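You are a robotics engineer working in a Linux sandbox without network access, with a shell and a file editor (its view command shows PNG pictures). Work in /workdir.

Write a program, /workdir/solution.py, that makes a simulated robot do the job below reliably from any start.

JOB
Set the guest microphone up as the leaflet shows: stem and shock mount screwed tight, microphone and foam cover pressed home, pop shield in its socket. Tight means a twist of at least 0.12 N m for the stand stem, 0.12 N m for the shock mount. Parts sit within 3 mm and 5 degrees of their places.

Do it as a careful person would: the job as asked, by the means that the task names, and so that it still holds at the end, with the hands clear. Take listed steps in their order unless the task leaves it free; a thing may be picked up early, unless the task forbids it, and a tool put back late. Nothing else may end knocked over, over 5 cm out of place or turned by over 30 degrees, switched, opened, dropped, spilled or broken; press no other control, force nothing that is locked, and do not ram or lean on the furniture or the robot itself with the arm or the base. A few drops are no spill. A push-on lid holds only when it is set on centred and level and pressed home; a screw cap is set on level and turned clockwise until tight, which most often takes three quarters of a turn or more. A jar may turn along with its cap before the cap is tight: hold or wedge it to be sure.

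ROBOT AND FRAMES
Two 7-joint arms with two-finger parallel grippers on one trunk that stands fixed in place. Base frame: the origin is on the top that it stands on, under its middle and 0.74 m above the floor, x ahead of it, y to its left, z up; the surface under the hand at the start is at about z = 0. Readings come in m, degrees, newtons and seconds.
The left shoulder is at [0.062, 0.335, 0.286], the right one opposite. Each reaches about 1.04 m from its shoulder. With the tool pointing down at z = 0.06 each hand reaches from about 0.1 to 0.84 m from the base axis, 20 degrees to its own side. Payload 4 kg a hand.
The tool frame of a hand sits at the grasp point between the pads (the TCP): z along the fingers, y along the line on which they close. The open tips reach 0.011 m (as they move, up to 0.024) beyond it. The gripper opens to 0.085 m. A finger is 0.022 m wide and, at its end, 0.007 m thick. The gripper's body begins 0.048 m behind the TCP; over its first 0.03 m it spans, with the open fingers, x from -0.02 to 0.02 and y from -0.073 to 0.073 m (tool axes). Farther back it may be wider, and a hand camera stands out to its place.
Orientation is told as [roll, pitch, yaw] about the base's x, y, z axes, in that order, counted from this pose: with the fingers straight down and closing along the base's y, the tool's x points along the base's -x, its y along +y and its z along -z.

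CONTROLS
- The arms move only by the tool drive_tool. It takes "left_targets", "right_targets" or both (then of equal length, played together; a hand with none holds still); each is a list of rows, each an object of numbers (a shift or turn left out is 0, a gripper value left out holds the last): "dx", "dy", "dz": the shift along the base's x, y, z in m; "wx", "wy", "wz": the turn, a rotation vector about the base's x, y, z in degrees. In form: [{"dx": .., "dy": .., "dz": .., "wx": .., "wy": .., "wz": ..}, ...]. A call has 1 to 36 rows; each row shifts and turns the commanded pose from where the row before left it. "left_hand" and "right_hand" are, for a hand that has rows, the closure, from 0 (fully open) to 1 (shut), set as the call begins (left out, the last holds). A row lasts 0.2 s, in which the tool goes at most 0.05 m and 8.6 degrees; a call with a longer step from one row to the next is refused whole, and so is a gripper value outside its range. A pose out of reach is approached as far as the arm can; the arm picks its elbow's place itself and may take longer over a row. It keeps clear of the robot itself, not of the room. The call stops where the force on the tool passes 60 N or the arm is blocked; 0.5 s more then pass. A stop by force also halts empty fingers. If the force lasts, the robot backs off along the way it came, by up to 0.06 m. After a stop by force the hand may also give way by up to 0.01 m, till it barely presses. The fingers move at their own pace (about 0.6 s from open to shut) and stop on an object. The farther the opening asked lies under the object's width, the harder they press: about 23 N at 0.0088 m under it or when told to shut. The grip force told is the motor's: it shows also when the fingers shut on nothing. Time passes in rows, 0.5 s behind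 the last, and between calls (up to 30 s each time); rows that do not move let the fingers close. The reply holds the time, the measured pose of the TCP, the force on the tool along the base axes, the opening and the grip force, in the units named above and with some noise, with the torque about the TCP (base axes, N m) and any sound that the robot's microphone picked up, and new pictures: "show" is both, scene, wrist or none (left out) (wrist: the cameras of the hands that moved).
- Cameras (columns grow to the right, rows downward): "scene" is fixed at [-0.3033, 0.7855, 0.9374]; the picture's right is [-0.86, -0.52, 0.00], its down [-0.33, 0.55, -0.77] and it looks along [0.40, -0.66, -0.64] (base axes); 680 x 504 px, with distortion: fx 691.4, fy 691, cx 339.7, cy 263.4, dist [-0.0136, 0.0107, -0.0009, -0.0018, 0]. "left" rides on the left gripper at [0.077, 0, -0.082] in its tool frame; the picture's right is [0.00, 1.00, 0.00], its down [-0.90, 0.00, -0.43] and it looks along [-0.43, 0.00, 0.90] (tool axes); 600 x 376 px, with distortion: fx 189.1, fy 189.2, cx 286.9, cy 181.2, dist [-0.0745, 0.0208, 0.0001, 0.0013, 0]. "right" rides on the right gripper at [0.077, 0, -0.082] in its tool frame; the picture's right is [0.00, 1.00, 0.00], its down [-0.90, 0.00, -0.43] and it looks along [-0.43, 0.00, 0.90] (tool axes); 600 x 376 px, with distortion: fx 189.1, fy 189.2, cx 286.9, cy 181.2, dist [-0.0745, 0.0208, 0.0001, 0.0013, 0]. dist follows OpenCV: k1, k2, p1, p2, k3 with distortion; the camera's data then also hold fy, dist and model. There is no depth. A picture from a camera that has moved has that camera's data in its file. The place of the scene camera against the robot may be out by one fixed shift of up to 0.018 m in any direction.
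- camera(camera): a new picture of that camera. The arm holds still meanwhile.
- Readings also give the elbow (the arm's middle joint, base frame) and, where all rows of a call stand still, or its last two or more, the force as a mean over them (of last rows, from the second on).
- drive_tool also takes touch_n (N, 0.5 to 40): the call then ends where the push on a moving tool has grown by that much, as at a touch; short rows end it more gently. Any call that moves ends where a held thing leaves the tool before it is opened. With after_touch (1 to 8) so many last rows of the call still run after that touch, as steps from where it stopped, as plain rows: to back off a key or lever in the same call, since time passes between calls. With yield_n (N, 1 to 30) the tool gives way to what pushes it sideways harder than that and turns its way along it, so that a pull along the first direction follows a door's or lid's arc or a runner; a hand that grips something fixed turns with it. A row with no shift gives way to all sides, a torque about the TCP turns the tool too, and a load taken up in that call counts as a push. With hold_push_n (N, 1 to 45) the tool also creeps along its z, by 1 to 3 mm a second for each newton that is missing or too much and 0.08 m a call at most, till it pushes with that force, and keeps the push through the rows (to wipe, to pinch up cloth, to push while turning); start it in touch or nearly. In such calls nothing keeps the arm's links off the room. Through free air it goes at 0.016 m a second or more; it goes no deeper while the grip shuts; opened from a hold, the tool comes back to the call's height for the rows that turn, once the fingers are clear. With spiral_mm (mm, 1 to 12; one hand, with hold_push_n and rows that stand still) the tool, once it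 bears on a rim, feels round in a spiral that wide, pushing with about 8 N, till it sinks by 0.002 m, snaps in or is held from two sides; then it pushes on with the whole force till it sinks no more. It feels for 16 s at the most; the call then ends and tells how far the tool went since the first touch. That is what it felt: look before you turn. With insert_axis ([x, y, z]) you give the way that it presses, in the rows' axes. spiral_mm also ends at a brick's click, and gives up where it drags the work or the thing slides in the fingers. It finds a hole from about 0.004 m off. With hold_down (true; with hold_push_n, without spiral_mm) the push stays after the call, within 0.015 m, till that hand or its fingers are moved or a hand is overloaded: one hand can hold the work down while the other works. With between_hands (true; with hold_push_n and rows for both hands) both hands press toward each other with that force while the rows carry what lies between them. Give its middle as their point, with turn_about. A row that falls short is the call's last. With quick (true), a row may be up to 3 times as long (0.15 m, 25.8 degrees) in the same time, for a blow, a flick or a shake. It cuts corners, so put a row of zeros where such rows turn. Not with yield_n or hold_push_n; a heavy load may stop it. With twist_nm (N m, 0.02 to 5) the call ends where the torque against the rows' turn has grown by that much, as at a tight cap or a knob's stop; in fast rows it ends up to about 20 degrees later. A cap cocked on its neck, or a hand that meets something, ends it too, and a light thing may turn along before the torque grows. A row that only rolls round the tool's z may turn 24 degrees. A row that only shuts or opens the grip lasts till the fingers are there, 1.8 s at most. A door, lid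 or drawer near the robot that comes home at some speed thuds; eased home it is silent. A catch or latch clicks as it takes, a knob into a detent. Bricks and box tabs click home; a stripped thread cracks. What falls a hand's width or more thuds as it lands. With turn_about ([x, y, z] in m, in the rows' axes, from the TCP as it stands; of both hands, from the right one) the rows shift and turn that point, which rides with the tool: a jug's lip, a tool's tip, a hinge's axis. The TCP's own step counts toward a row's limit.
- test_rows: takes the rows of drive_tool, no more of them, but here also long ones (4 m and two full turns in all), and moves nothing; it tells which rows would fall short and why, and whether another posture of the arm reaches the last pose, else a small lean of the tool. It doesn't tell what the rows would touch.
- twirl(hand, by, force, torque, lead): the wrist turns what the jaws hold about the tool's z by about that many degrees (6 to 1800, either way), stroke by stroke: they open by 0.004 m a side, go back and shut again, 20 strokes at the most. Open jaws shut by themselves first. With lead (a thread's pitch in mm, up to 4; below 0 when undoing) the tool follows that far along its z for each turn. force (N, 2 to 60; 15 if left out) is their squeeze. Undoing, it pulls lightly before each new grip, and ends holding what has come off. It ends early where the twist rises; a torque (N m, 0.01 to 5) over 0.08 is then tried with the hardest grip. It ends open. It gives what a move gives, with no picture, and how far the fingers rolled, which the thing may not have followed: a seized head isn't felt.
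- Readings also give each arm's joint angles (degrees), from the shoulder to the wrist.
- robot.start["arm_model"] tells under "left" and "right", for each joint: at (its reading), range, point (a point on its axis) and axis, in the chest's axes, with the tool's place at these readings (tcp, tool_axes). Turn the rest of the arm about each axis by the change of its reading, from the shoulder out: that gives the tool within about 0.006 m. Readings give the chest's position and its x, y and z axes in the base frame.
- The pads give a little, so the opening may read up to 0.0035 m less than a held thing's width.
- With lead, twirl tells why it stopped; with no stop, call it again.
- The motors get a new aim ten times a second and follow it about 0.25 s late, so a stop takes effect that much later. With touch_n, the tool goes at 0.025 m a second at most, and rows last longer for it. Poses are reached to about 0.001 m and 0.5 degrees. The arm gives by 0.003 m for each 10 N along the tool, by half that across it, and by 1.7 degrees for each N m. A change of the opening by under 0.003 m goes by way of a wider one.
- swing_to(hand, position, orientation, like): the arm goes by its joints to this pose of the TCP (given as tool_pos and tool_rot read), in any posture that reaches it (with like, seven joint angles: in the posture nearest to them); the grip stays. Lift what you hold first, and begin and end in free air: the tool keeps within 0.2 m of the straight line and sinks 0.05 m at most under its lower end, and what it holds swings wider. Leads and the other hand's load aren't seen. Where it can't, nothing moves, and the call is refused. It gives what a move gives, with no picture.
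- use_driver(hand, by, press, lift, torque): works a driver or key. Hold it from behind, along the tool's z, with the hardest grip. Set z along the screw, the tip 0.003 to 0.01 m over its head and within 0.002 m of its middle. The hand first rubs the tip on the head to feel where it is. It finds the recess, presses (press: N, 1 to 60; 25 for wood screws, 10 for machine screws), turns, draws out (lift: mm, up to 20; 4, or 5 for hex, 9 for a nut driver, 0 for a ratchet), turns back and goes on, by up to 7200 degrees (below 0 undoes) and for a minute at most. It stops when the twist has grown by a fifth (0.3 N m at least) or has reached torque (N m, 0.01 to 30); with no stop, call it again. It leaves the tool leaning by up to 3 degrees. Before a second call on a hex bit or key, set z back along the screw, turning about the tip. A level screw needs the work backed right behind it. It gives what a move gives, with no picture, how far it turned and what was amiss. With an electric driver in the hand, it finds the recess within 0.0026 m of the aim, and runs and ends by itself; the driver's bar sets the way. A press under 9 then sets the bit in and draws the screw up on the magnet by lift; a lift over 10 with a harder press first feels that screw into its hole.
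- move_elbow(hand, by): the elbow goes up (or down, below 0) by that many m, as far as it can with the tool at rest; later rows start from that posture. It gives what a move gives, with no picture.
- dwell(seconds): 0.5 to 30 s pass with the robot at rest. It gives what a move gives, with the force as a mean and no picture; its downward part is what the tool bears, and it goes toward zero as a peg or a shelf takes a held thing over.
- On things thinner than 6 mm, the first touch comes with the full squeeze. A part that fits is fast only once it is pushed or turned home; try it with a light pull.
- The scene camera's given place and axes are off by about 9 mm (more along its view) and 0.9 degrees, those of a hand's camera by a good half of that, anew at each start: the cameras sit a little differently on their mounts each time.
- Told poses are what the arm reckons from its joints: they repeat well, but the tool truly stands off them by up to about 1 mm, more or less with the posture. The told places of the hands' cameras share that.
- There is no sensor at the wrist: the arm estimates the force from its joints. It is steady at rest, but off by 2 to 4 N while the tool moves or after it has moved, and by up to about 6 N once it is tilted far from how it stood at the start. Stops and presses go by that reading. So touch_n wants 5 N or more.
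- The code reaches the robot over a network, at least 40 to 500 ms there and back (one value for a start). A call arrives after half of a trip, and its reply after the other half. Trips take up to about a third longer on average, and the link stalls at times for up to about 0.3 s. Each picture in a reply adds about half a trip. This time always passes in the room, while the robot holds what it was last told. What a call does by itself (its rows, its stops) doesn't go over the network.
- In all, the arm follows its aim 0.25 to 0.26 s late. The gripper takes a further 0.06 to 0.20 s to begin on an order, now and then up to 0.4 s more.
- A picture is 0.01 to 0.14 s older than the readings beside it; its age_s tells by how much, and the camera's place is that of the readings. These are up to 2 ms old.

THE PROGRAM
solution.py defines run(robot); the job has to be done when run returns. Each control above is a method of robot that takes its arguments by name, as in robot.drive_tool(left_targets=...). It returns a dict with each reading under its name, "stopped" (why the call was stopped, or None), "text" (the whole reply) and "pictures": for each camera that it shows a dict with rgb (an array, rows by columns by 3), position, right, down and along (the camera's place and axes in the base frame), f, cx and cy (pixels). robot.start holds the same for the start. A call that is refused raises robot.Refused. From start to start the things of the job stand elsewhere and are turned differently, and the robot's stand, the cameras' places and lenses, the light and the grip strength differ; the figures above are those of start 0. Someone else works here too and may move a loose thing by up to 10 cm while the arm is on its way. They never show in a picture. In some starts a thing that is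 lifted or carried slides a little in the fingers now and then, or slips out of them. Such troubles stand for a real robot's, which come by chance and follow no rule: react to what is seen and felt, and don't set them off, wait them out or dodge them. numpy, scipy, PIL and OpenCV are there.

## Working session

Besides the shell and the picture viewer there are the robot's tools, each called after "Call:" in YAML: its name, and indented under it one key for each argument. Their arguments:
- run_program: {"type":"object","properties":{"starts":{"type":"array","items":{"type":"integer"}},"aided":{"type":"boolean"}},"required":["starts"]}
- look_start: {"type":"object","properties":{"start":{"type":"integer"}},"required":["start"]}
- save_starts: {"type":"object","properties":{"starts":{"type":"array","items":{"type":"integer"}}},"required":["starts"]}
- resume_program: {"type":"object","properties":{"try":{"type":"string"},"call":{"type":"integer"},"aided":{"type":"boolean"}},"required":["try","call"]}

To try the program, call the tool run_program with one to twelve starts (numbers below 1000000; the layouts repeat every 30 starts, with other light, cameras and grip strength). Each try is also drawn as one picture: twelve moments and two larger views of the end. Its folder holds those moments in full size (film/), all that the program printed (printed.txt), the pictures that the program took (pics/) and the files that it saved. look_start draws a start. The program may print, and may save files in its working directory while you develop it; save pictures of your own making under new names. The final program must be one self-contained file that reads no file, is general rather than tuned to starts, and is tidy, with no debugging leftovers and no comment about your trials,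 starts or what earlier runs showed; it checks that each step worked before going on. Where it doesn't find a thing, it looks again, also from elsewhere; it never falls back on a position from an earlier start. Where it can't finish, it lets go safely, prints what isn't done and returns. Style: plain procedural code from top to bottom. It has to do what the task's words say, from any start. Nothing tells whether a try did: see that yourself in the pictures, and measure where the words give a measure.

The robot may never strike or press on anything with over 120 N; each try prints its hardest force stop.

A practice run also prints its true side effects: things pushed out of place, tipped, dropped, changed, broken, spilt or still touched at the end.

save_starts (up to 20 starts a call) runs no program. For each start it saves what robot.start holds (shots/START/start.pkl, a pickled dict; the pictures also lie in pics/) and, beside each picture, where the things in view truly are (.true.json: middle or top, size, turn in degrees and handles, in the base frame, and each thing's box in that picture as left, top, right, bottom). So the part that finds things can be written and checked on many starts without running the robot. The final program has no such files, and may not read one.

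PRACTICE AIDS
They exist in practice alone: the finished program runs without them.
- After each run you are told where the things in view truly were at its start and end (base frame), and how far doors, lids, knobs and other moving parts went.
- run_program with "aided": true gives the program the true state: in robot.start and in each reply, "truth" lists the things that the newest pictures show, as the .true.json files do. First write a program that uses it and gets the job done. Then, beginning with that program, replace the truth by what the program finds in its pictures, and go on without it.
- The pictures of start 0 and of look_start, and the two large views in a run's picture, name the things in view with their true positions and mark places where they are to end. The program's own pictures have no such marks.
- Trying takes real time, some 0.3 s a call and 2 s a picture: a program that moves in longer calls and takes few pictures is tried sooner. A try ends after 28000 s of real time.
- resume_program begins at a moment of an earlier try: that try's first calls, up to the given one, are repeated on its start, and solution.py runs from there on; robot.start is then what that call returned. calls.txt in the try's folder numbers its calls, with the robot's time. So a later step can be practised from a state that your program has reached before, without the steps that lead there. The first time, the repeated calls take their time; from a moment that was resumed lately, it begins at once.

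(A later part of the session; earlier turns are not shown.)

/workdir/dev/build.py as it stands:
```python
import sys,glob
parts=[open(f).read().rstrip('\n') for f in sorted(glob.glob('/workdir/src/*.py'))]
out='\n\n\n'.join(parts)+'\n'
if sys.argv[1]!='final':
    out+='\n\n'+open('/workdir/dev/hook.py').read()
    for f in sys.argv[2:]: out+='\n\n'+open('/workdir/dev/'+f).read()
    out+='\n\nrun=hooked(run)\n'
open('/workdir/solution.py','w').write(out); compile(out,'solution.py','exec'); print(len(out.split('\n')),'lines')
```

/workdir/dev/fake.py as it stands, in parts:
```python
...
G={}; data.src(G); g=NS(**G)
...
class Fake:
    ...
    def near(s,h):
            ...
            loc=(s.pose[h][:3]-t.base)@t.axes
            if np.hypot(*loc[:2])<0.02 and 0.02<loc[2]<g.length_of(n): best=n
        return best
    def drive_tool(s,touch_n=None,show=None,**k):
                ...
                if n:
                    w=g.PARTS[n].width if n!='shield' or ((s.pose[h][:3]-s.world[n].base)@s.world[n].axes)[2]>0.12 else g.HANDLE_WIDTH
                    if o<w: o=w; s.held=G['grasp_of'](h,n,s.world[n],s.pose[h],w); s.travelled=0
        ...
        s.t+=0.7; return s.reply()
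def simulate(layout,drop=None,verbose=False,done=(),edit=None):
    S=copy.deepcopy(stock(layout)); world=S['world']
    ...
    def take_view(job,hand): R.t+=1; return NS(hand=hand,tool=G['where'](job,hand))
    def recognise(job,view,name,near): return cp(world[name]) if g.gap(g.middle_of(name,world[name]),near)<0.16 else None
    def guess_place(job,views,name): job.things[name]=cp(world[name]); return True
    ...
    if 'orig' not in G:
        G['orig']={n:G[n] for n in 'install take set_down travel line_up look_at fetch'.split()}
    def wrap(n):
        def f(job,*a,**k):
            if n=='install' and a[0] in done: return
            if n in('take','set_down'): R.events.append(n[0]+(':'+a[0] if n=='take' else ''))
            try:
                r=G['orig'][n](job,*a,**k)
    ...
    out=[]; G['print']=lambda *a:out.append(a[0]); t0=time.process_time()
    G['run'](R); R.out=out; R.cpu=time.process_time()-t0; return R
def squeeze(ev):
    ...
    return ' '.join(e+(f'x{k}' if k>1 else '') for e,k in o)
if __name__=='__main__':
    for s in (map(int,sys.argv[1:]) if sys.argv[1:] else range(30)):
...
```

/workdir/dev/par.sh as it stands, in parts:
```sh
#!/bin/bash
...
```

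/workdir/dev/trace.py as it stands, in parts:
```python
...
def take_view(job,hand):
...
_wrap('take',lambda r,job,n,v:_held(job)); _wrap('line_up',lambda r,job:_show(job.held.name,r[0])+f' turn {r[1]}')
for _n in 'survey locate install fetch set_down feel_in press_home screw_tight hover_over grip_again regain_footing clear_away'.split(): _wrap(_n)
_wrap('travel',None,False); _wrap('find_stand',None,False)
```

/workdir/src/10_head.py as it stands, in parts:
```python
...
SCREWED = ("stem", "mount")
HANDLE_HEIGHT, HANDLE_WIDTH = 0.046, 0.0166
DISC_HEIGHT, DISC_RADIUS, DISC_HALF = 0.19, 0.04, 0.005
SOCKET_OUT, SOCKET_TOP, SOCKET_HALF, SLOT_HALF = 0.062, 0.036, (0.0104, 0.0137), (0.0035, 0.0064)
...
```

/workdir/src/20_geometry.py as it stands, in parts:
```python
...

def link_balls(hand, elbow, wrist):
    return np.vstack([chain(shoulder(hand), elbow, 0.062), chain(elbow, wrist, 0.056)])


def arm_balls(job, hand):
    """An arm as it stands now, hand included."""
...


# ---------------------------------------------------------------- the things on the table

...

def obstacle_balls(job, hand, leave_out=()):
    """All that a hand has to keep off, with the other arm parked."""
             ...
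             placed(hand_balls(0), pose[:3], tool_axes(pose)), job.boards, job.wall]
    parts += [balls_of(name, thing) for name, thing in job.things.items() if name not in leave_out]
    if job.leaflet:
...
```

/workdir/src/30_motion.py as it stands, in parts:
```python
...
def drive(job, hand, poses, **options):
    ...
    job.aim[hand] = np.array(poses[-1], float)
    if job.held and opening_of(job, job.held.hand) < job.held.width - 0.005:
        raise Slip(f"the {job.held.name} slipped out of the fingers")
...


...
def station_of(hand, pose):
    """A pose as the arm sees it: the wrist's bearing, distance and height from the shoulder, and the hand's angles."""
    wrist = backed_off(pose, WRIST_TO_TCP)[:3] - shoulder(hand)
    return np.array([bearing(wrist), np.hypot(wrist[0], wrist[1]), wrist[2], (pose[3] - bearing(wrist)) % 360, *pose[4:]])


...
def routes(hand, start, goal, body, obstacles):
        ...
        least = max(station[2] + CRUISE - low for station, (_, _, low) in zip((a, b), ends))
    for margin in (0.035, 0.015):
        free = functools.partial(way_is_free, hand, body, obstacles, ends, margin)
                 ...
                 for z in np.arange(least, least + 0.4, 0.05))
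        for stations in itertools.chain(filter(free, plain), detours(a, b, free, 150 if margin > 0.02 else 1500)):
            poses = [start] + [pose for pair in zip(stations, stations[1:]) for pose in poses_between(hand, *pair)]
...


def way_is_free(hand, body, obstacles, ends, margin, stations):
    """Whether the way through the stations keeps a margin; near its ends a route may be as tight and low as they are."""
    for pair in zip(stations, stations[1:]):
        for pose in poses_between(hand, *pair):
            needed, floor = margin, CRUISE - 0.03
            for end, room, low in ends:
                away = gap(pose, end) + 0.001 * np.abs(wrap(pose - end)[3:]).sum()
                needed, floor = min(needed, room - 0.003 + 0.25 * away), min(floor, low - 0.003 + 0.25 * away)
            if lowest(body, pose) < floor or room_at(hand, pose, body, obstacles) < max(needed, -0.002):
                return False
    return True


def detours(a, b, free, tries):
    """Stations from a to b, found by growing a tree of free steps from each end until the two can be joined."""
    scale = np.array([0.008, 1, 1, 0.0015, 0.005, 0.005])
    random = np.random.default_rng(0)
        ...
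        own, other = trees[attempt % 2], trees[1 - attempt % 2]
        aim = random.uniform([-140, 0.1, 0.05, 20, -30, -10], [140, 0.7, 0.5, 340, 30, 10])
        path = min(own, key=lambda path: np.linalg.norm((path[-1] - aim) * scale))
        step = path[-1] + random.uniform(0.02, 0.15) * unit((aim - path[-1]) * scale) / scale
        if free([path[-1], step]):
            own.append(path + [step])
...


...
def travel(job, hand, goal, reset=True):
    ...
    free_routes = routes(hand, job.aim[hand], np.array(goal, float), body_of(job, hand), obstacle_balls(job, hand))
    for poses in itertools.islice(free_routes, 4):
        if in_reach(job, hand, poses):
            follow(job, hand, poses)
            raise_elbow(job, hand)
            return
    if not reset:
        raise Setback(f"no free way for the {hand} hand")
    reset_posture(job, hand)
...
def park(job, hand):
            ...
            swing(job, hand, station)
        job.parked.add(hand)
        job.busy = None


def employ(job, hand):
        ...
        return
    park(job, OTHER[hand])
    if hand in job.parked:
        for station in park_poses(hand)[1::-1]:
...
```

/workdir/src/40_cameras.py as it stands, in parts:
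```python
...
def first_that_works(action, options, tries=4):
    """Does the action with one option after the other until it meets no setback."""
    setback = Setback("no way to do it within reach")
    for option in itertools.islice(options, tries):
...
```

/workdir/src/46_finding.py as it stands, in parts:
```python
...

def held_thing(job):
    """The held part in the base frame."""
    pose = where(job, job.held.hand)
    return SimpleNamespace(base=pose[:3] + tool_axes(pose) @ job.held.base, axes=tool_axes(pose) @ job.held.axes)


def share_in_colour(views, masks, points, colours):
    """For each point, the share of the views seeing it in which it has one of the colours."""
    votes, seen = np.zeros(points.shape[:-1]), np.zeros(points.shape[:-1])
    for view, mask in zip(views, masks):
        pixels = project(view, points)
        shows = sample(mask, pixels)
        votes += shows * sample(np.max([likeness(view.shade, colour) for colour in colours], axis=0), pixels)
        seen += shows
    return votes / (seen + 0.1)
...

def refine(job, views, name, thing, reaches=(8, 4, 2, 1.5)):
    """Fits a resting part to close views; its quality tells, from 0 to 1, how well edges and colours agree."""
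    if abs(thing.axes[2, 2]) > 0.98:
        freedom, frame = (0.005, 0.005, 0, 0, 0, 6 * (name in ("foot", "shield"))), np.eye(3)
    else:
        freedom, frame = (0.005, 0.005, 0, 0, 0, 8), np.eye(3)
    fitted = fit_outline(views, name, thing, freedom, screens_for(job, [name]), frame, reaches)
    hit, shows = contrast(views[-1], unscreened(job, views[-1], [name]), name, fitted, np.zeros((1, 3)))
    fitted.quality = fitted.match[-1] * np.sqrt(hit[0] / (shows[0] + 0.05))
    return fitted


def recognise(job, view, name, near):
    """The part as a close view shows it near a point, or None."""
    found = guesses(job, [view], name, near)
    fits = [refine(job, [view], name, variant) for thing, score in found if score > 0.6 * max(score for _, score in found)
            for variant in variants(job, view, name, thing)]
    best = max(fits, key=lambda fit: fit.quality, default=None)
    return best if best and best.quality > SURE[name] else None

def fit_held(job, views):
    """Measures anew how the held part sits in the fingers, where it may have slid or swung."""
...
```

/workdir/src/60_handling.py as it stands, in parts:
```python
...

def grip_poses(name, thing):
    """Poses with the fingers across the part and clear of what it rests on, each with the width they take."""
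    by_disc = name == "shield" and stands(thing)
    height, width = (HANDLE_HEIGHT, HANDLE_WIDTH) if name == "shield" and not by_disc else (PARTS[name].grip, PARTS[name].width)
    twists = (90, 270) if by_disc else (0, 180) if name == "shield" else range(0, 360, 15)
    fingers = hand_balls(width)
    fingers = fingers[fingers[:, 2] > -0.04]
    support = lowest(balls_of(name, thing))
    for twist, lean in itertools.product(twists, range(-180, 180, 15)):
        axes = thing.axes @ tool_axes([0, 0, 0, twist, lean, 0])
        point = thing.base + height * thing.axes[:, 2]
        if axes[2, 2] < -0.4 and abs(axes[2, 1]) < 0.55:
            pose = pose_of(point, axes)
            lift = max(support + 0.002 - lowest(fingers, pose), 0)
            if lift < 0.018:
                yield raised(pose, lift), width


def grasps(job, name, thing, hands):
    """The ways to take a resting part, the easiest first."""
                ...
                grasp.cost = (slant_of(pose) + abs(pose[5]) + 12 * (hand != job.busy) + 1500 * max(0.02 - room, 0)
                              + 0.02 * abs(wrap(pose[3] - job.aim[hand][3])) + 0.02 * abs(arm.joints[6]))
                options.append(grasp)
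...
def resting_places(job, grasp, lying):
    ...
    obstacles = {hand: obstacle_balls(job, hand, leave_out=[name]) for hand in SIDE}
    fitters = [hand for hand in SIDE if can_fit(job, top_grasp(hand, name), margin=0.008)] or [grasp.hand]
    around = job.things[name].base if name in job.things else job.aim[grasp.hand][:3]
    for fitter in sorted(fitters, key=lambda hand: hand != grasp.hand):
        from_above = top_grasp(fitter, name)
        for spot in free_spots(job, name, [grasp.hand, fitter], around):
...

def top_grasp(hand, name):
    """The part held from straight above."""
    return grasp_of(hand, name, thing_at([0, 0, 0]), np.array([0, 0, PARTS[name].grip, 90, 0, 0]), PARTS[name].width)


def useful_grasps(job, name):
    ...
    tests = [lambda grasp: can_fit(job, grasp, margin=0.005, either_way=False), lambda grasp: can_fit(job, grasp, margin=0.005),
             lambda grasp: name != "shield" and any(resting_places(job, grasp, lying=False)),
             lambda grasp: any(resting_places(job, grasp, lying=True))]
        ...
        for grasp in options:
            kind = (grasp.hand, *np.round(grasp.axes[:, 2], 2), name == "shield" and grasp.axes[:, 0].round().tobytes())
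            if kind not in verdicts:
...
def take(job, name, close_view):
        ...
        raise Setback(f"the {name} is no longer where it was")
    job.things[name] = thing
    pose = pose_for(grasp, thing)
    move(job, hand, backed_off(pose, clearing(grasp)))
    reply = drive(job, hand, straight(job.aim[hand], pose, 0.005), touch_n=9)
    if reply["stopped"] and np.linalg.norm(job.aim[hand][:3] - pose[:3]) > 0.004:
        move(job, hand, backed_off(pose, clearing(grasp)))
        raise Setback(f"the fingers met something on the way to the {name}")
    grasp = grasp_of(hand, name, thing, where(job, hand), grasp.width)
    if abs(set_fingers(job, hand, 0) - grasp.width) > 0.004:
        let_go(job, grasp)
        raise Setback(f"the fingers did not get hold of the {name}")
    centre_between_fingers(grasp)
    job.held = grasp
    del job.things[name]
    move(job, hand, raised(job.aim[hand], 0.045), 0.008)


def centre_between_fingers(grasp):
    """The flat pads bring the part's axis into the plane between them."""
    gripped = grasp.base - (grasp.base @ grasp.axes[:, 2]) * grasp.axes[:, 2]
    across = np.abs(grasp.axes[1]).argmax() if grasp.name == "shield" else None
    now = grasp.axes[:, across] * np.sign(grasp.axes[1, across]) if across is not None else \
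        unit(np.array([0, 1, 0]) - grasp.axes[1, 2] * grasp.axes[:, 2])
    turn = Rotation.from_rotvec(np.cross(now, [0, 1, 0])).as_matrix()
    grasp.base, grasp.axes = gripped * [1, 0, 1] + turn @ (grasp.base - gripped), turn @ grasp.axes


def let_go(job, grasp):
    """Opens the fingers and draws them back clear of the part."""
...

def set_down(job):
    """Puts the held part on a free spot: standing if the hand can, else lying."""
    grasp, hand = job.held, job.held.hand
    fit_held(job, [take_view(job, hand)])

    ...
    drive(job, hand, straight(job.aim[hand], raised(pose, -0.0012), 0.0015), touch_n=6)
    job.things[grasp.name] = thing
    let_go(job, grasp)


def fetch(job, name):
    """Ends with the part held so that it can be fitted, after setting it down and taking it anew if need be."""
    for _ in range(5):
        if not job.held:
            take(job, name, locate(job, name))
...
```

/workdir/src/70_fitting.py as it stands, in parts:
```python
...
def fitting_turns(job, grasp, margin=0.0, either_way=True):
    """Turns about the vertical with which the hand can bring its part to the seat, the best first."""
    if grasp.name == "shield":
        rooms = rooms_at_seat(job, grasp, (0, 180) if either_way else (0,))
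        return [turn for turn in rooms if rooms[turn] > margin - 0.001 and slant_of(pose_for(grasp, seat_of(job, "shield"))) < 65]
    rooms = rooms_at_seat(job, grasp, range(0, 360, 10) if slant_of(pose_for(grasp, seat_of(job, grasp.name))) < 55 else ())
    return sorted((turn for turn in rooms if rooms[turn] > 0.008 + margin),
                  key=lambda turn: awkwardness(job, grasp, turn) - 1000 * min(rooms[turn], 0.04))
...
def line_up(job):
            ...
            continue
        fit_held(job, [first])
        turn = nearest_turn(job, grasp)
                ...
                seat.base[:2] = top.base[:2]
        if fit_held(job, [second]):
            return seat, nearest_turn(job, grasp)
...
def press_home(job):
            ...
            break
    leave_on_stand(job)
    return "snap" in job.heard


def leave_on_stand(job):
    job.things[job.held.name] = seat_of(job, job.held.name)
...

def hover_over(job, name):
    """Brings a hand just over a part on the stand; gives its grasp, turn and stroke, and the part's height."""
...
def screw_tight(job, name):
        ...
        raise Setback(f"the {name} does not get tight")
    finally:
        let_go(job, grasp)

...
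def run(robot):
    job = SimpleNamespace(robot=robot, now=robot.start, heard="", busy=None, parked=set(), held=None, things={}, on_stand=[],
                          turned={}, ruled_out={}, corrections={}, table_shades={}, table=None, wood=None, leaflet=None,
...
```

```bash
cd /workdir && python - <<'E'
s=open('src/10_head.py').read()
s=s.replace("HANDLE_HEIGHT, HANDLE_WIDTH = 0.046, 0.0166\n","SHAFT_GRIPS = ((0.046, 0.0166), (0.085, 0.006), (0.12, 0.006))\n")
open('src/10_head.py','w').write(s)

s=open('src/20_geometry.py').read()
a=s.index('def arm_balls'); b=s.index('# ---------------------------------------------------------------- the things')
s=s[:a]+'''def arm_at(hand, pose, opening, elbow=None):
    """An arm, hand included, at a pose; with the elbow up unless its place is given."""
    elbow = posture(hand, pose).elbow if elbow is None else np.array(elbow)
    return np.vstack([chain(shoulder(hand), elbow, 0.062), chain(elbow, backed_off(pose, WRIST_TO_TCP)[:3], 0.056),
                      placed(hand_balls(opening), pose[:3], tool_axes(pose))])


def arm_balls(job, hand):
    """An arm as it stands now."""
    return arm_at(hand, where(job, hand), opening_of(job, hand), job.now[hand + "_elbow"])


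'''+s[b:]
a=s.index('def link_balls'); b=s.index('def arm_at')
s=s[:a]+s[b:]
a=s.index('def obstacle_balls'); b=s.index('    parts += [balls_of(name, thing) for name')
s=s[:a]+'''def held_thing(job):
    """The held part in the base frame."""
    pose = where(job, job.held.hand)
    return SimpleNamespace(base=pose[:3] + tool_axes(pose) @ job.held.base, axes=tool_axes(pose) @ job.held.axes)


def obstacle_balls(job, hand, leave_out=()):
    """All that a hand has to keep off; the other arm is parked, unless it is waiting with a part."""
    other = OTHER[hand]
    parts = [fixed_balls(), job.boards, job.wall]
    parts.append(arm_balls(job, other) if job.waiting == other else arm_at(other, park_poses(other)[-1], 0))
    if job.held and job.held.hand == other == job.waiting:
        parts.append(balls_of(job.held.name, held_thing(job)))
'''+s[b:]
open('src/20_geometry.py','w').write(s)

s=open('src/30_motion.py').read()
s=s.replace('''    park(job, OTHER[hand])
    if hand in job.parked:''','''    if job.waiting != OTHER[hand]:
        park(job, OTHER[hand])
    if hand in job.parked:''')
s=s.replace('''        job.parked.add(hand)
        job.busy = None
''','''        job.parked.add(hand)
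        job.busy, job.waiting = job.waiting, None
''')
s=s.replace("job.held.width - 0.005:","max(job.held.width - 0.005, 0.002):")
open('src/30_motion.py','w').write(s)

s=open('src/46_finding.py').read()
a=s.index('def held_thing'); b=s.index('def share_in_colour'); s=s[:a]+s[b:]
a=s.index('def fit_held')
s=s[:a]+'''def fit_held(job, view):
    """Measures anew how the held part sits in the fingers, where it may have slid or swung; tells whether it shows."""
    held, expected, pose = job.held, held_thing(job), where(job, job.held.hand)
    frame, mask = tool_axes(pose), unscreened(job, view, list(PARTS), leaflet=False)
    slides = np.array([[x, 0, z] for x in np.arange(-0.014, 0.015, 0.002) for z in np.arange(-0.02, 0.021, 0.002)])
    best_score, shifted = -1.0, expected
    for swing_by in np.arange(-15, 15.1, 1.5 if held.name == "shield" else 3):
        turn = frame @ spin(1, swing_by) @ frame.T
        thing = SimpleNamespace(base=pose[:3] + turn @ (expected.base - pose[:3]), axes=turn @ expected.axes)
        hit, shows = contrast(view, mask, held.name, thing, slides @ frame.T)
        scores = hit / (shows + 0.1) - 3 * np.linalg.norm(slides, axis=1) - 0.003 * abs(swing_by)
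        if scores.max() > best_score:
            best_score, shifted = scores.max(), SimpleNamespace(base=thing.base + frame @ slides[scores.argmax()], axes=thing.axes)
    freedom = (0.002, 0.0003, 0.002, 0.2, 1.5, 0) if view.hand == held.hand else (0.002, 0.002, 0.002, 5, 1.5, 1)
    fits = [fit_outline([view], held.name, thing, freedom, np.zeros((0, 4)), frame, (4, 2, 1.5)) for thing in (expected, shifted)]
    fit = fits[1] if fits[1].match[0] > fits[0].match[0] + 0.08 else fits[0]
    if fit.match[0] < 0.3:
        return False
    held.base, held.axes = (fit.base - pose[:3]) @ frame, frame.T @ fit.axes
    return True
'''
a=s.index('def refine'); b=s.index('def recognise')
s=s[:a]+'''def refine(job, views, name, thing, reaches=(8, 4, 2, 1.5)):
    """Fits a resting part to close views; its quality tells, from 0 to 1, how well edges and colours agree.

    A lying part is taken to lie flat, unless it fits much better propped up on something.
    """
    upright = abs(thing.axes[2, 2]) > 0.98
    freedoms = [(0.005, 0.005, 0, 0, 0, 8 * (not upright or name in ("foot", "shield")))]
    freedoms += [] if upright else [(0.005, 0.005, 0.006, 6, 6, 8)]
    screens, mask = screens_for(job, [name]), unscreened(job, views[-1], [name])
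    fits = [fit_outline(views, name, thing, freedom, screens, reaches=reaches) for freedom in freedoms]
    for fit in fits:
        hit, shows = contrast(views[-1], mask, name, fit, np.zeros((1, 3)))
        fit.quality = np.mean(fit.match) * np.sqrt(hit[0] / (shows[0] + 0.05))
    propped = fits[-1].quality > fits[0].quality + 0.1 and lowest(balls_of(name, fits[-1])) > -0.003
    return fits[-1] if propped else fits[0]


'''+s[b:]
open('src/46_finding.py','w').write(s)

s=open('src/60_handling.py').read()
a=s.index('def grip_poses'); b=s.index('def grasps')
s=s[:a]+'''def grip_poses(name, thing):
    """Poses with the fingers across the part and clear of what it rests on, each with the width they take."""
    by_shaft = name == "shield" and not stands(thing)
    twists = (0, 180) if by_shaft else (90, 270) if name == "shield" else range(0, 360, 15)
    support = lowest(balls_of(name, thing))
    for height, width in SHAFT_GRIPS if by_shaft else [(PARTS[name].grip, PARTS[name].width)]:
        fingers = hand_balls(width)
        fingers = fingers[fingers[:, 2] > -0.04]
        for twist, lean in itertools.product(twists, range(-180, 180, 15)):
            axes = thing.axes @ tool_axes([0, 0, 0, twist, lean, 0])
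            if axes[2, 2] < -0.4 and abs(axes[2, 1]) < 0.55:
                pose = pose_of(thing.base + height * thing.axes[:, 2], axes)
                lift = max(support + 0.002 - lowest(fingers, pose), 0)
                if lift < tip_reach(width) - 0.004:
                    yield raised(pose, lift), width


'''+s[b:]
s=s.replace('''                              + 0.02 * abs(wrap(pose[3] - job.aim[hand][3])) + 0.02 * abs(arm.joints[6]))''',
'''                              + 0.02 * abs(wrap(pose[3] - job.aim[hand][3])) + 0.02 * abs(arm.joints[6]) - 500 * width)''')
s=s.replace('''    fitters = [hand for hand in SIDE if can_fit(job, top_grasp(hand, name), margin=0.008)] or [grasp.hand]
''','''    fitters = [hand for hand in SIDE if can_fit(job, top_grasp(hand, name), margin=0.008)] or [grasp.hand]
    if name == "shield":
        fitters = [OTHER[hand] for hand in fitters]
''')
s=s.replace('''def top_grasp(hand, name):
    """The part held from straight above."""
    return grasp_of(hand, name, thing_at([0, 0, 0]), np.array([0, 0, PARTS[name].grip, 90, 0, 0]), PARTS[name].width)
''','''def top_grasp(hand, name, twist=90, lean=0):
    """The upright part held from above."""
    return grasp_of(hand, name, thing_at([0, 0, 0]), np.array([0, 0, PARTS[name].grip, twist, lean, 0]), PARTS[name].width)


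def meetings(job, grasp):
    """Where the shield, held by its shaft, can be passed to the other hand: the giver's pose and the taker's grasp."""
    giver, taker = grasp.hand, OTHER[grasp.hand]
    takes = (top_grasp(taker, "shield", twist, lean) for lean in (0, 15, -15, 30, -30, 45, -45) for twist in (90, 270))
    takes = [take for take in takes if can_fit(job, take, margin=0.004)][:4]
    obstacles = {hand: obstacle_balls(job, hand, leave_out=["shield"]) for hand in SIDE}
    body = np.vstack([hand_balls(grasp.width + PLAY), balls_of("shield", grasp)])
    for z, x, y, tilt, take in itertools.product((0.24, 0.32, 0.4), (0.28, 0.22, 0.35), (0.05, -0.03, 0.13), (45, 60), takes):
        thing = thing_at([0, 0, 0], 90 * SIDE[taker], tilt, 180 * (grasp.axes[2, 0] < 0))
        thing.base = np.array([x, y * SIDE[taker], z]) - DISC_HEIGHT * thing.axes[:, 2]
        pose = pose_for(grasp, thing)
        if all(room_at(giver, backed_off(pose, back), body, obstacles[giver]) > 0.035 for back in (0, 0.04)):
            around = np.vstack([obstacles[taker], arm_at(giver, pose, grasp.width + PLAY)])
            if all(room_to_work(take, backed_off(pose_for(take, thing), back), around) > 0.02 for back in (0, 0.03)):
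                yield pose, take
''')
s=s.replace('''             lambda grasp: name != "shield" and any(resting_places(job, grasp, lying=False)),''',
'''             lambda grasp: any(meetings(job, grasp) if name == "shield" else resting_places(job, grasp, lying=False)),''')
s=s.replace('''            kind = (grasp.hand, *np.round(grasp.axes[:, 2], 2), name == "shield" and grasp.axes[:, 0].round().tobytes())''',
'''            kind = (grasp.hand, *np.round([*grasp.base, *grasp.axes[:, 2], *grasp.axes[:, 0] * (name == "shield")], 2))''')
a=s.index('    job.things[name] = thing\n    pose = pose_for(grasp, thing)'); b=s.index('def centre_between_fingers')
s=s[:a]+'''    job.things[name] = thing
    job.held = close_on(job, grasp, thing)
    del job.things[name]
    move(job, hand, raised(job.aim[hand], 0.045), 0.008)


def close_on(job, grasp, thing):
    """Feels the open hand forward round the part and shuts it; gives the grasp that came of it."""
    hand, name, pose = grasp.hand, grasp.name, pose_for(grasp, thing)
    move(job, hand, backed_off(pose, clearing(grasp)))
    reply = drive(job, hand, straight(job.aim[hand], pose, 0.005), touch_n=9)
    if reply["stopped"] and np.linalg.norm(job.aim[hand][:3] - pose[:3]) > 0.004:
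        move(job, hand, backed_off(pose, clearing(grasp)))
        raise Setback(f"the fingers met something on the way to the {name}")
    if reply["stopped"]:
        move(job, hand, backed_off(job.aim[hand], 0.002))
    grasp = grasp_of(hand, name, thing, where(job, hand), grasp.width)
    if abs(set_fingers(job, hand, 0) - grasp.width) > 0.004:
        draw_back(job, grasp)
        raise Setback(f"the fingers did not get hold of the {name}")
    centre_between_fingers(grasp)
    return grasp


'''+s[b:]
a=s.index('def let_go'); b=s.index('def set_down')
s=s[:a]+'''def draw_back(job, grasp):
    """Opens the fingers and draws them back clear of the part."""
    set_fingers(job, grasp.hand, grasp.width + PLAY)
    move(job, grasp.hand, backed_off(job.aim[grasp.hand], clearing(grasp)), 0.01)


def let_go(job, thing):
    """Leaves the held part resting as the thing does."""
    grasp, job.held = job.held, None
    job.things[grasp.name] = thing
    draw_back(job, grasp)


def hand_over(job):
    """Passes the shield from the hand that holds its shaft to the other, which takes it by the disc."""
    given = job.held

    def offer(meeting):
        travel(job, given.hand, meeting[0])
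        return meeting[1]

    take = first_that_works(offer, meetings(job, given))
    job.waiting = given.hand
    try:
        employ(job, take.hand)
        set_fingers(job, take.hand, 0.04)
        for back in (0.03, 0.0):
            travel(job, take.hand, backed_off(pose_for(take, held_thing(job)), clearing(take) + back), reset=False)
            if not fit_held(job, take_view(job, take.hand)):
                raise Setback("the shield does not show in the other hand")
        job.held = close_on(job, take, held_thing(job))
        job.waiting = take.hand
        draw_back(job, given)
    finally:
        park(job, OTHER[job.waiting])


'''+s[b:]
s=s.replace('''    job.things[grasp.name] = thing
    let_go(job, grasp)
''','''    let_go(job, thing)
''')
s=s.replace("fit_held(job, [take_view(job, hand)])","fit_held(job, take_view(job, hand))")
s=s.replace('''            return
        set_down(job)
''','''            return
        if name == "shield" and any(meetings(job, job.held)):
            hand_over(job)
        else:
            set_down(job)
''')
s=s.replace('''    giver, taker = grasp.hand, OTHER[grasp.hand]
''','''    if grasp.width == PARTS["shield"].width:
        return
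    giver, taker = grasp.hand, OTHER[grasp.hand]
''')
s=s.replace("for _ in range(5):\n        if not job.held","for _ in range(6):\n        if not job.held")
open('src/60_handling.py','w').write(s)

s=open('src/70_fitting.py').read()
a=s.index('    if grasp.name == "shield":\n        rooms'); b=s.index('    return sorted((turn for turn in rooms if rooms[turn] > 0.008')
s=s[:a]+'''    if slant_of(pose_for(grasp, seat_of(job, grasp.name))) > 55 or grasp.width != PARTS[grasp.name].width:
        return []
    if grasp.name == "shield":
        rooms = rooms_at_seat(job, grasp, (0, 180) if either_way else (0,))
        return [turn for turn in rooms if rooms[turn] > margin - 0.001]
    rooms = rooms_at_seat(job, grasp, range(0, 360, 10))
'''+s[b:]
s=s.replace("fit_held(job, [first])","fit_held(job, first)").replace("fit_held(job, [second])","fit_held(job, second)")
a=s.index('def leave_on_stand'); b=s.index('def hover_over'); s=s[:a]+s[b:]
s=s.replace('''    leave_on_stand(job)
    return "snap"''','''    let_go(job, seat_of(job, grasp.name))
    return "snap"''').replace("            leave_on_stand(job)\n","            let_go(job, seat_of(job, name))\n").replace("        leave_on_stand(job)\n","        let_go(job, seat_of(job, grasp.name))\n")
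s=s.replace('''    finally:
        let_go(job, grasp)''','''    finally:
        draw_back(job, grasp)''')
s=s.replace("busy=None,","busy=None, waiting=None,")
open('src/70_fitting.py','w').write(s)

s=open('dev/fake.py').read()
s=s.replace("""w=g.PARTS[n].width if n!='shield' or ((s.pose[h][:3]-s.world[n].base)@s.world[n].axes)[2]>0.12 else g.HANDLE_WIDTH""",
"""z=((s.pose[h][:3]-s.world[n].base)@s.world[n].axes)[2]; w=g.PARTS[n].width if n!='shield' or z>0.16 else 0.0166 if z<0.07 else 0.006""")
s=s.replace("np.hypot(*loc[:2])<0.02 and","np.hypot(*loc[:2])<0.022 and")
s=s.replace("'install take set_down travel","'install take set_down hand_over travel").replace("if n in('take','set_down')","if n in('take','set_down','hand_over')")
open('dev/fake.py','w').write(s)
E
sed -i 's/locate install/locate hand_over install/' dev/trace.py
sed -i "s/^    print(L,rep.*/    ev=squeeze(R.events).replace('t:','').replace(name,''); print(L,rep,st.get('pose') if R.out else '',f'c{R.cpu:.0f}',ev[ev.find('slipped')+7:][:70],'FAIL' if R.out else '',end=' | ',flush=True)/" dev/f3.py
python dev/build.py final; python dev/lint.py | grep -v 'unused local'; dev/par.sh f3.py $(seq 0 29) | sed 's/no way to do it within/noway/g; s/ out//g; s/  */ /g' | cut -c1-4000
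```

```text
1817 lines
unused globals ['run']
long lines 16
0 0 c2 R0 h | 0 1 ([0.37, -0.33], 94) c1 !take:noway !take:noway !tak FAIL | 2 0 c1 R15 h | 2 1 ([0.31, -0.29], 5) c113 R30 h !travel:the left hand cannot rx18 s !set_down:no way to do FAIL | 4 0 c2 R15 h | 4 1 ([0.21, -0.34], 334) c372 !travel:no free way for the lex2 !travel:no free way for the le FAIL | 
```

```bash
cd /workdir/dev && cat > f4.py <<'E'
from fake import *
import os,cv2
np.set_printoptions(precision=3,suppress=True,linewidth=200)
def dropper(L,rep,name):
    rng=np.random.default_rng(L*10+rep); st=dict(done=False,at=rng.uniform(0.02,0.22))
    def drop(R,n):
        if st['done'] or n!=name or R.travelled<st['at']: return False
        c=g.middle_of(n,R.world[n])*[1,1,0]; job=R.job
        obs=G['obstacle_balls'](job,'left',leave_out=[n])
        for k in range(200):
            yaw=rng.uniform(0,360); p=c+np.r_[rng.normal(0,0.04+k*0.001,2),0]
            t=g.thing_at(p+g.thickness_of(n)*g.UP-g.heading(yaw)*g.length_of(n)/2,yaw,90)
            b=g.balls_of(n,t)
            if g.room_between(b,obs)>-0.003 and b[:,0].min()>0 and ((b[:,:3]-job.leaflet.base)@job.leaflet.axes)[:,0].max()<0: break
        R.world[n]=t; st['done']=True; st['pose']=(p.round(2)[:2].tolist(),round(yaw)); return True
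    return drop,st
class Stop(Exception): pass
if __name__=='__main__':
  name=os.environ.get('P','shield'); order=list(g.PARTS)[1:]
  for a in sys.argv[1:]:
    L,rep=map(int,a.split('/')); drop,st=dropper(L,rep,name)
    def verbose(n,job,a,e):
        if isinstance(e,G['Slip']): return
        print(L,rep,n,e,st.get('pose'),'cpu',round(time.process_time()-t0))
        if n=='travel':
            hand,goal=a[0],np.array(a[1]); start=job.aim[hand]; body=G['body_of'](job,hand); obs=G['obstacle_balls'](job,hand)
            print('  ',hand,job.held and job.held.name,'start',start,round(g.room_at(hand,start,body,obs),3),'goal',goal,round(g.room_at(hand,goal,body,obs),3),g.station_of(hand,start),g.station_of(hand,goal))
        if n=='take':
            t=job.things[name]
            for hand in g.SIDE:
                obs=G['obstacle_balls'](job,hand,leave_out=[name]); r=[]
                for pose,w in g.grip_poses(name,t):
                    gr=g.grasp_of(hand,name,t,pose,w); r.append((round(g.room_to_work(gr,pose,obs),3),round(g.slant_of(pose)),w,round(g.room_between(g.hand_balls(w+g.PLAY),g.balls_of(name,gr)),3)))
                print('  ',hand,len(r),sorted(r)[::-1][:6], 'can fit',G['can_fit'](job,g.top_grasp(hand,name)))
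        raise Stop
    t0=time.process_time()
    try: simulate(L,drop=drop,done=order[:order.index(name)],verbose=verbose); print(L,rep,'ok',round(time.process_time()-t0))
    except Stop: pass
E
export OMP_NUM_THREADS=1 OPENBLAS_NUM_THREADS=1; timeout 200 python f4.py 0/1 2/1 4/1 1/0
```

```text
0 1 take no way to do it within reach ([0.37, -0.33], 94) cpu 0
   left 54 [(-0.005, 15, 0.0166, 0.008), (-0.005, 15, 0.0166, 0.008), (-0.006, 30, 0.0166, 0.008), (-0.006, 30, 0.0166, 0.008), (-0.006, 15, 0.006, 0.008), (-0.006, 15, 0.006, 0.008)] can fit True
   right 54 [(-0.005, 15, 0.0166, 0.008), (-0.005, 15, 0.0166, 0.008), (-0.006, 45, 0.0166, 0.008), (-0.006, 30, 0.0166, 0.008), (-0.006, 30, 0.0166, 0.008), (-0.006, 30, 0.0166, 0.008)] can fit True
2 1 travel the left hand cannot rise ([0.31, -0.29], 5) cpu 8
   left shield start [  0.28    0.067   0.25    0.     15.    -60.   ] 0.04 goal [   0.304   -0.236    0.276 -161.      15.       0.   ] 0.027 [ -0.721   0.3     0.114   0.721  15.    -60.   ] [-74.109   0.616   0.289 273.109  15.      0.   ]
4 1 travel no free way for the left hand ([0.21, -0.34], 334) cpu 23
   left None start [ 0.219 -0.151  0.336 60.     0.     0.   ] 0.06 goal [  0.152  -0.317   0.058 154.033 -15.      0.   ] 0.018 [-71.7     0.507   0.36  131.7     0.      0.   ] [-76.482   0.702   0.071 230.514 -15.      0.   ]
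1 0 travel no free way for the left hand ([0.24, -0.36], 185) cpu 27
   left shield start [ 0.24  -0.36   0.071  4.61  -0.     0.   ] 0.026 goal [ 0.181 -0.136  0.336  4.61  -0.     0.   ] 0.06 [-75.403   0.713   0.095  80.013  -0.      0.   ] [-75.403   0.481   0.36   80.013  -0.      0.   ]
```

```bash
cd /workdir && python - <<'E'
s=open('src/30_motion.py').read()
s=s.replace('''    wrist = backed_off(pose, WRIST_TO_TCP)[:3] - shoulder(hand)
    return np.array([bearing(wrist), np.hypot(wrist[0], wrist[1]), wrist[2], (pose[3] - bearing(wrist)) % 360, *pose[4:]])
''','''    wrist, arm = backed_off(pose, WRIST_TO_TCP)[:3] - shoulder(hand), posture(hand, pose)
    wound = 180 - SIDE[hand] * arm.joints[6] if arm else 180
    yaw = wound + wrap(pose[3] - bearing(wrist) - wound)
    return np.array([bearing(wrist), np.hypot(wrist[0], wrist[1]), wrist[2], yaw, *pose[4:]])
''')
open('src/30_motion.py','w').write(s)
s=open('dev/f4.py').read()
s=s.replace("        if n=='take':","""            a,b=g.station_of(hand,start),g.station_of(hand,goal); z=max(a[2],b[2],0.12)
            st_=[a,g.raised(a,z-a[2]),g.raised(b,z-b[2]),b]
            for pr in zip(st_,st_[1:]):
              for p in g.poses_between(hand,*pr):
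                arm=g.posture(hand,p)
                if arm is None: print('     unreach',p); continue
                B=np.vstack([g.placed(body,p[:3],g.tool_axes(p)),np.linspace([*arm.elbow,0.06],[*arm.wrist,0.056],6)]); D=g.cdist(B[:,:3],obs[:,:3])-B[:,3:]-obs[:,3]; i,j=np.unravel_index(D.argmin(),D.shape)
                if D.min()<0.016: print('    ',p,round(D.min(),3),B[i],obs[j])
        if n=='take':""")
open('dev/f4.py','w').write(s)
E
cd dev; export OMP_NUM_THREADS=1 OPENBLAS_NUM_THREADS=1; timeout 200 python f4.py 2/1 4/1 1/0
```

```text
2 1 ok 1
4 1 travel no free way for the left hand ([0.21, -0.34], 334) cpu 20
   left None start [ 0.219 -0.151  0.336 60.     0.     0.   ] 0.06 goal [  0.152  -0.317   0.058 154.033 -15.      0.   ] 0.018 [-71.7     0.507   0.36  131.7     0.      0.   ] [-76.482   0.702   0.071 230.514 -15.      0.   ]
     unreach [  0.201  -0.229   0.34  118.771  -9.375   0.   ]
     unreach [  0.191  -0.229   0.341 124.648 -10.312   0.   ]
     unreach [  0.18   -0.229   0.342 130.525 -11.25    0.   ]
     unreach [  0.168  -0.231   0.343 136.402 -12.187   0.   ]
     unreach [  0.157  -0.234   0.344 142.279 -13.125   0.   ]
     unreach [  0.146  -0.238   0.346 148.156 -14.062   0.   ]
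     unreach [  0.134  -0.243   0.347 154.033 -15.      0.   ]
     unreach [  0.138  -0.259   0.318 154.033 -15.      0.   ]
     [  0.141  -0.272   0.289 154.033 -15.      0.   ] -0.01 [ 0.132 -0.321  0.339  0.019] [ 0.062 -0.328  0.328  0.062]
     [  0.144  -0.285   0.26  154.033 -15.      0.   ] -0.008 [ 0.135 -0.333  0.311  0.019] [ 0.06  -0.33   0.286  0.068]
     [  0.147  -0.295   0.231 154.033 -15.      0.   ] -0.008 [ 0.138 -0.344  0.282  0.019] [ 0.06  -0.33   0.286  0.068]
     [  0.149  -0.305   0.203 154.033 -15.      0.   ] 0.001 [ 0.14  -0.354  0.253  0.019] [ 0.06  -0.33   0.257  0.064]
     [  0.151  -0.313   0.174 154.033 -15.      0.   ] 0.007 [ 0.172 -0.323  0.263  0.04 ] [ 0.06  -0.33   0.286  0.068]
     [  0.152  -0.317   0.145 154.033 -15.      0.   ] 0.008 [ 0.182 -0.332  0.27   0.047] [ 0.06  -0.33   0.286  0.068]
     [  0.152  -0.317   0.116 154.033 -15.      0.   ] 0.013 [ 0.182 -0.332  0.242  0.047] [ 0.06  -0.33   0.257  0.064]
1 0 travel no free way for the left hand ([0.24, -0.36], 185) cpu 26
   left shield start [ 0.24  -0.36   0.071  4.61  -0.     0.   ] 0.026 goal [ 0.181 -0.136  0.336  4.61  -0.     0.   ] 0.06 [-75.403   0.713   0.095  80.013  -0.      0.   ] [-75.403   0.481   0.36   80.013  -0.      0.   ]
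     [ 0.236 -0.346  0.16   4.61  -0.     0.   ] 0.01 [ 0.159 -0.352  0.252  0.028] [ 0.06  -0.33   0.257  0.064]
     [ 0.234 -0.338  0.189  4.61  -0.     0.   ] 0.002 [ 0.157 -0.344  0.281  0.028] [ 0.06  -0.33   0.286  0.068]
     [ 0.231 -0.328  0.218  4.61  -0.     0.   ] 0.002 [ 0.155 -0.334  0.31   0.028] [ 0.06  -0.33   0.286  0.068]
     [ 0.229 -0.317  0.248  4.61  -0.     0.   ] -0.001 [ 0.124 -0.326  0.23   0.005] [ 0.06  -0.33   0.229  0.059]
     [ 0.225 -0.305  0.277  4.61  -0.     0.   ] -0.006 [ 0.121 -0.313  0.259  0.005] [ 0.06  -0.33   0.257  0.064]
     [ 0.222 -0.291  0.307  4.61  -0.     0.   ] -0.011 [ 0.119 -0.308  0.289  0.005] [ 0.06  -0.33   0.286  0.068]
     [ 0.218 -0.276  0.336  4.61  -0.     0.   ] -0.005 [ 0.141 -0.282  0.428  0.028] [ 0.069 -0.321  0.454  0.062]
     [ 0.218 -0.276  0.336  4.61  -0.     0.   ] -0.005 [ 0.141 -0.282  0.428  0.028] [ 0.069 -0.321  0.454  0.062]
     [ 0.218 -0.276  0.336  4.61  -0.     0.   ] -0.005 [ 0.141 -0.282  0.428  0.028] [ 0.069 -0.321  0.454  0.062]
     [ 0.218 -0.276  0.336  4.61  -0.     0.   ] -0.005 [ 0.141 -0.282  0.428  0.028] [ 0.069 -0.321  0.454  0.062]
     [ 0.21  -0.248  0.336  4.61  -0.     0.   ] 0.002 [ 0.151 -0.281  0.491  0.024] [ 0.072 -0.318  0.495  0.062]
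     [ 0.203 -0.22   0.336  4.61  -0.     0.   ] 0.011 [ 0.144 -0.253  0.491  0.024] [ 0.072 -0.318  0.495  0.062]
```

```bash
cd /workdir && python - <<'E'
s=open('src/30_motion.py').read()
s=s.replace("    for margin in (0.035, 0.015):","    for margin, tries in ((0.035, 100), (0.015, 500), (0.005, 500)):")
s=s.replace("detours(a, b, free, 150 if margin > 0.02 else 1500)","detours(a, b, free, tries)")
s=s.replace('''        aim = random.uniform([-140, 0.1, 0.05, 20, -30, -10], [140, 0.7, 0.5, 340, 30, 10])
        path = min(own, key=lambda path: np.linalg.norm((path[-1] - aim) * scale))
        step = path[-1] + random.uniform(0.02, 0.15) * unit((aim - path[-1]) * scale) / scale
''','''        aim = own[random.integers(len(own))][-1] + (random.normal(0, 0.08, 6) + [0, 0, 0.02, 0, 0, 0]) / scale
        path = min(own, key=lambda path: np.linalg.norm((path[-1] - aim) * scale))
        step = path[-1] + random.uniform(0.2, 0.8) * (aim - path[-1])
''')
s=s.replace("scale = np.array([0.008, 1, 1, 0.0015, 0.005, 0.005])","scale = np.array([0.009, 1, 1, 0.002, 0.006, 0.008])")
s=s.replace('''    for poses in itertools.islice(free_routes, 4):
        if in_reach(job, hand, poses):
            follow(job, hand, poses)
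            raise_elbow(job, hand)
            return
    if not reset:
''','''    poses = None
    for poses in itertools.islice(free_routes, 3):
        if in_reach(job, hand, poses):
            follow(job, hand, poses)
            raise_elbow(job, hand)
            return
    if poses is None or not reset:
''')
s=s.replace('''    for pair in zip(stations, stations[1:]):
        for pose in poses_between(hand, *pair):
            needed, floor = margin, CRUISE - 0.03
            for end, room, low in ends:
                away = gap(pose, end) + 0.001 * np.abs(wrap(pose - end)[3:]).sum()
                needed, floor = min(needed, room - 0.003 + 0.25 * away), min(floor, low - 0.003 + 0.25 * away)
            if lowest(body, pose) < floor or room_at(hand, pose, body, obstacles) < max(needed, -0.002):
                return False
    return True
''','''    poses = [pose for pair in zip(stations, stations[1:]) for pose in poses_between(hand, *pair)]
    for pose in poses[3::7] + poses:
        needed, floor = margin, CRUISE - 0.03
        for end, room, low in ends:
            away = gap(pose, end) + 0.001 * np.abs(wrap(pose - end)[3:]).sum()
            needed, floor = min(needed, room - 0.003 + 0.25 * away), min(floor, low - 0.003 + 0.25 * away)
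        if lowest(body, pose) < floor or room_at(hand, pose, body, obstacles) < max(needed, -0.002):
            return False
    return True
''')
open('src/30_motion.py','w').write(s)
s=open('dev/fake.py').read()
s=s.replace("            if n=='install' and a[0] in done: return\n","            if n=='install' and a[0] in done: return\n            if time.process_time()-t0>60: raise TimeoutError\n")
s=s.replace("    G['run'](R); R.out","    try: G['run'](R)\n    except TimeoutError: out.append('TIMEOUT')\n    R.out")
open('dev/fake.py','w').write(s)
E
dev/par.sh f3.py $(seq 0 29) | sed 's/no way to do it within/noway/g; s/ out//g; s/  */ /g' | cut -c1-4000
```

```text
0 0 c5 R0 h | 0 1 ([0.37, -0.33], 94) c1 !take:noway !take:noway !tak FAIL | 2 0 c1 R15 h | 2 1 c1 R30 h | 4 0 c1 R15 h | 4 1 c3 L15 h | 6 0 c2 L0 h | 6 1 c1 L0 h | 8 0 c1 R0 h | 8 1 c2 L0 h | 10 0 c1 L0 h | 10 1 c1 L0 h | 12 0 c1 R0 h | 12 1 c1 R0 h | 14 0 c1 R0 h | 14 1 c2 L0 h | 16 0 c1 R0 h | 16 1 c1 R15 h | 18 0 c1 L15 h | 18 1 c2 L0 h | 20 0 c1 L0 h | 20 1 c1 L0 h | 22 0 c2 R0 h | 22 1 c2 L0 h | 24 0 c1 R15 h | 24 1 c1 R0 h | 26 0 c1 R0 h | 26 1 c1 R0 h | 28 0 c1 R0 h | 28 1 c1 R0 h | 1 0 c4 L0 h | 1 1 c1 R0 h | 3 0 c1 R0 h | 3 1 c1 R0 h | 5 0 c1 R0 h | 5 1 c1 L0 h | 7 0 c1 L0 h | 7 1 c3 L0 h | 9 0 c3 L0 h | 9 1 c3 L0 h | 11 0 c1 R0 h | 11 1 c1 R0 h | 13 0 c2 R0 h | 13 1 c2 L0 h | 15 0 c1 L0 h | 15 1 ([0.14, 0.0], 49) c1 !take:noway !take:noway !tak FAIL | 17 0 c1 R0 h | 17 1 c2 L0 h | 19 0 c2 R15 h | 19 1 c2 L0 h | 21 0 c1 R0 h | 21 1 c1 R0 h | 23 0 c1 R0 h | 23 1 c1 R0 h | 25 0 c1 R0 h | 25 1 c1 L0 h | 27 0 c1 R0 h | 27 1 c1 R0 h | 29 0 c1 R0 h | 29 1 c2 L0 h | 
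```

```bash
cd /workdir && python - <<'E'
s=open('dev/fake.py').read()
s=s.replace("done=(),edit=None)","done=(),edit=None,skip=())").replace("if n=='install' and a[0] in done: return","if n=='install' and a[0] in list(done)+list(skip): return")
open('dev/fake.py','w').write(s)
open('dev/f3.py','w').write('''from f4 import *
for name in os.environ.get('P','shield').split():
  order=list(g.PARTS)[1:]; from collections import Counter; C=Counter()
  for L in map(int,sys.argv[1:]):
    for rep in range(int(os.environ.get('N',2))):
        drop,st=dropper(L,rep,name); R=simulate(L,drop=drop,done=order[:order.index(name)],skip=order[order.index(name)+1:])
        ev=squeeze(R.events).replace('t:','').replace(name,''); ev=ev[ev.find('slipped')+7:]
        if R.out or R.cpu>15: print(name,f'{L}/{rep}',st.get('pose'),f'c{R.cpu:.0f}',ev[:110],'FAIL' if R.out else '',flush=True)
        else: C[(R.events.count('s'),R.events.count('h'))]+=1
  print(name,dict(C),flush=True)
''')
E
P="stem mount mic foam" dev/par.sh f3.py $(seq 0 29) | sed 's/no way to do it within/noway/g; s/ out//g; s/  */ /g' | cut -c1-200
```

```text
stem 0/0 ([0.33, 0.2], 97) c15 o R15 s !travel:no free way for the ri R0 
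stem 2/0 ([0.33, -0.06], 166) c2 o !take:noway !take:noway !take:noway !take:no way FAIL
stem 2/1 ([0.19, -0.11], 218) c20 o L15 s !travel:no free way for the lex3 L0 
stem 8/0 ([0.2, -0.05], 7) c2 o !take:noway !take:noway !take:noway !take:no way FAIL
stem 12/0 ([0.21, 0.0], 186) c38 o L21 s !travel:no free way for the lex2 L0 
stem 14/1 ([0.23, 0.09], 359) c2 o !take:noway !take:noway !take:noway !take:no way FAIL
stem {(0, 0): 15, (1, 0): 9}
mount 0/1 ([0.39, 0.13], 342) c32 L0 s R45 
mount 6/0 ([0.34, 0.23], 10) c16 L15 s !travel:no free way for the le L0 
mount 8/0 ([0.44, -0.02], 211) c5 !look_anowayx9 FAIL
mount 12/0 ([0.15, 0.19], 134) c33 R0 s L52 
mount 18/0 ([0.12, -0.02], 241) c2 !take:noway !take:noway !take:noway !take:no way FAIL
mount 18/1 ([0.19, -0.17], 280) c2 !take:noway !take:noway !take:noway !take:no way FAIL
mount 24/0 ([0.19, 0.1], 187) c61 L64 !travel:no free way for the lex15 FAIL
mount 26/0 ([0.21, 0.38], 249) c20 R52 
mount 26/1 ([0.1, 0.18], 205) c64 L47 !travel:no free way for the lex9 FAIL
mount 28/0 ([0.35, 0.3], 262) c26 R33 s R0 
mount 28/1 ([0.24, 0.4], 197) c22 L15 s L45 
mount {(0, 0): 14, (1, 0): 5}
/workdir/src/30_motion.py:23: UserWarning: Gimbal lock detected. Setting third angle to zero since it is not possible to uniquely determine all angles.
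 reply = getattr(job.robot, control)(**arguments)
stem 1/0 ([0.23, 0.01], 185) c3 o !take:noway !take:noway !take:noway !take:no way FAIL
stem 17/1 ([0.2, 0.1], 273) c63 o R21 s !travel:no free way for the rix15 FAIL
stem 23/0 ([0.22, 0.35], 186) c32 o R0 s R21 s !travel:no free way for the rix2 R0 
stem 25/0 ([0.39, 0.29], 8) c17 o L15 s !travel:no free way for the lex2 L0 
stem {(0, 0): 20, (1, 0): 6}
mount 5/1 ([0.24, 0.28], 111) c15 L41 s !travel:no free way for the le L0 
mount {(0, 0): 23, (1, 0): 6}
mic 3/0 ([0.1, -0.17], 154) c60 of R47 !travel:no free way for the rix16 FAIL
/workdir/src/30_motion.py:23: UserWarning: Gimbal lock detected. Setting third angle to zero since it is not possible to uniquely determine all angles.
 reply = getattr(job.robot, control)(**arguments)
mic 11/0 ([0.4, 0.02], 243) c5 of !look_anowayx9 FAIL
mic 13/0 ([0.15, -0.28], 182) c2 of !take:noway !take:noway !take:noway !take:no wa FAIL
mic 13/1 ([0.12, -0.31], 283) c4 of !take:noway !take:noway !take:noway !take:no wa FAIL
mic 15/0 ([0.16, 0.01], 335) c2 of !take:noway !take:noway !take:noway !take:no wa FAIL
mic 15/1 ([0.13, 0.09], 130) c21 of R0 s !travel:no free way for the rix3 R15 s R0 
mic 17/0 ([0.1, -0.22], 163) c38 of R47 !travel:no free way for the rix8 
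mic 17/1 ([0.1, 0.01], 252) c2 of !take:noway !take:noway !take:noway !take:no wa FAIL
mic 21/1 ([0.16, -0.26], 136) c38 of R64 !travel:no free way for the rix8 
```

```bash
cd /workdir
dev/par.sh fake.py $(seq 0 29) | sort -n | sed 's/t://g' | grep -E '!|Not|Error|cpu[1-9][0-9]' | cut -c1-200; python dev/build.py dev trace.py
```

```text
26 t674 cpu33 stemR15 s stemR45 mountR15 s mountL52 micL0 foamL15 shieldR0
1918 lines
```

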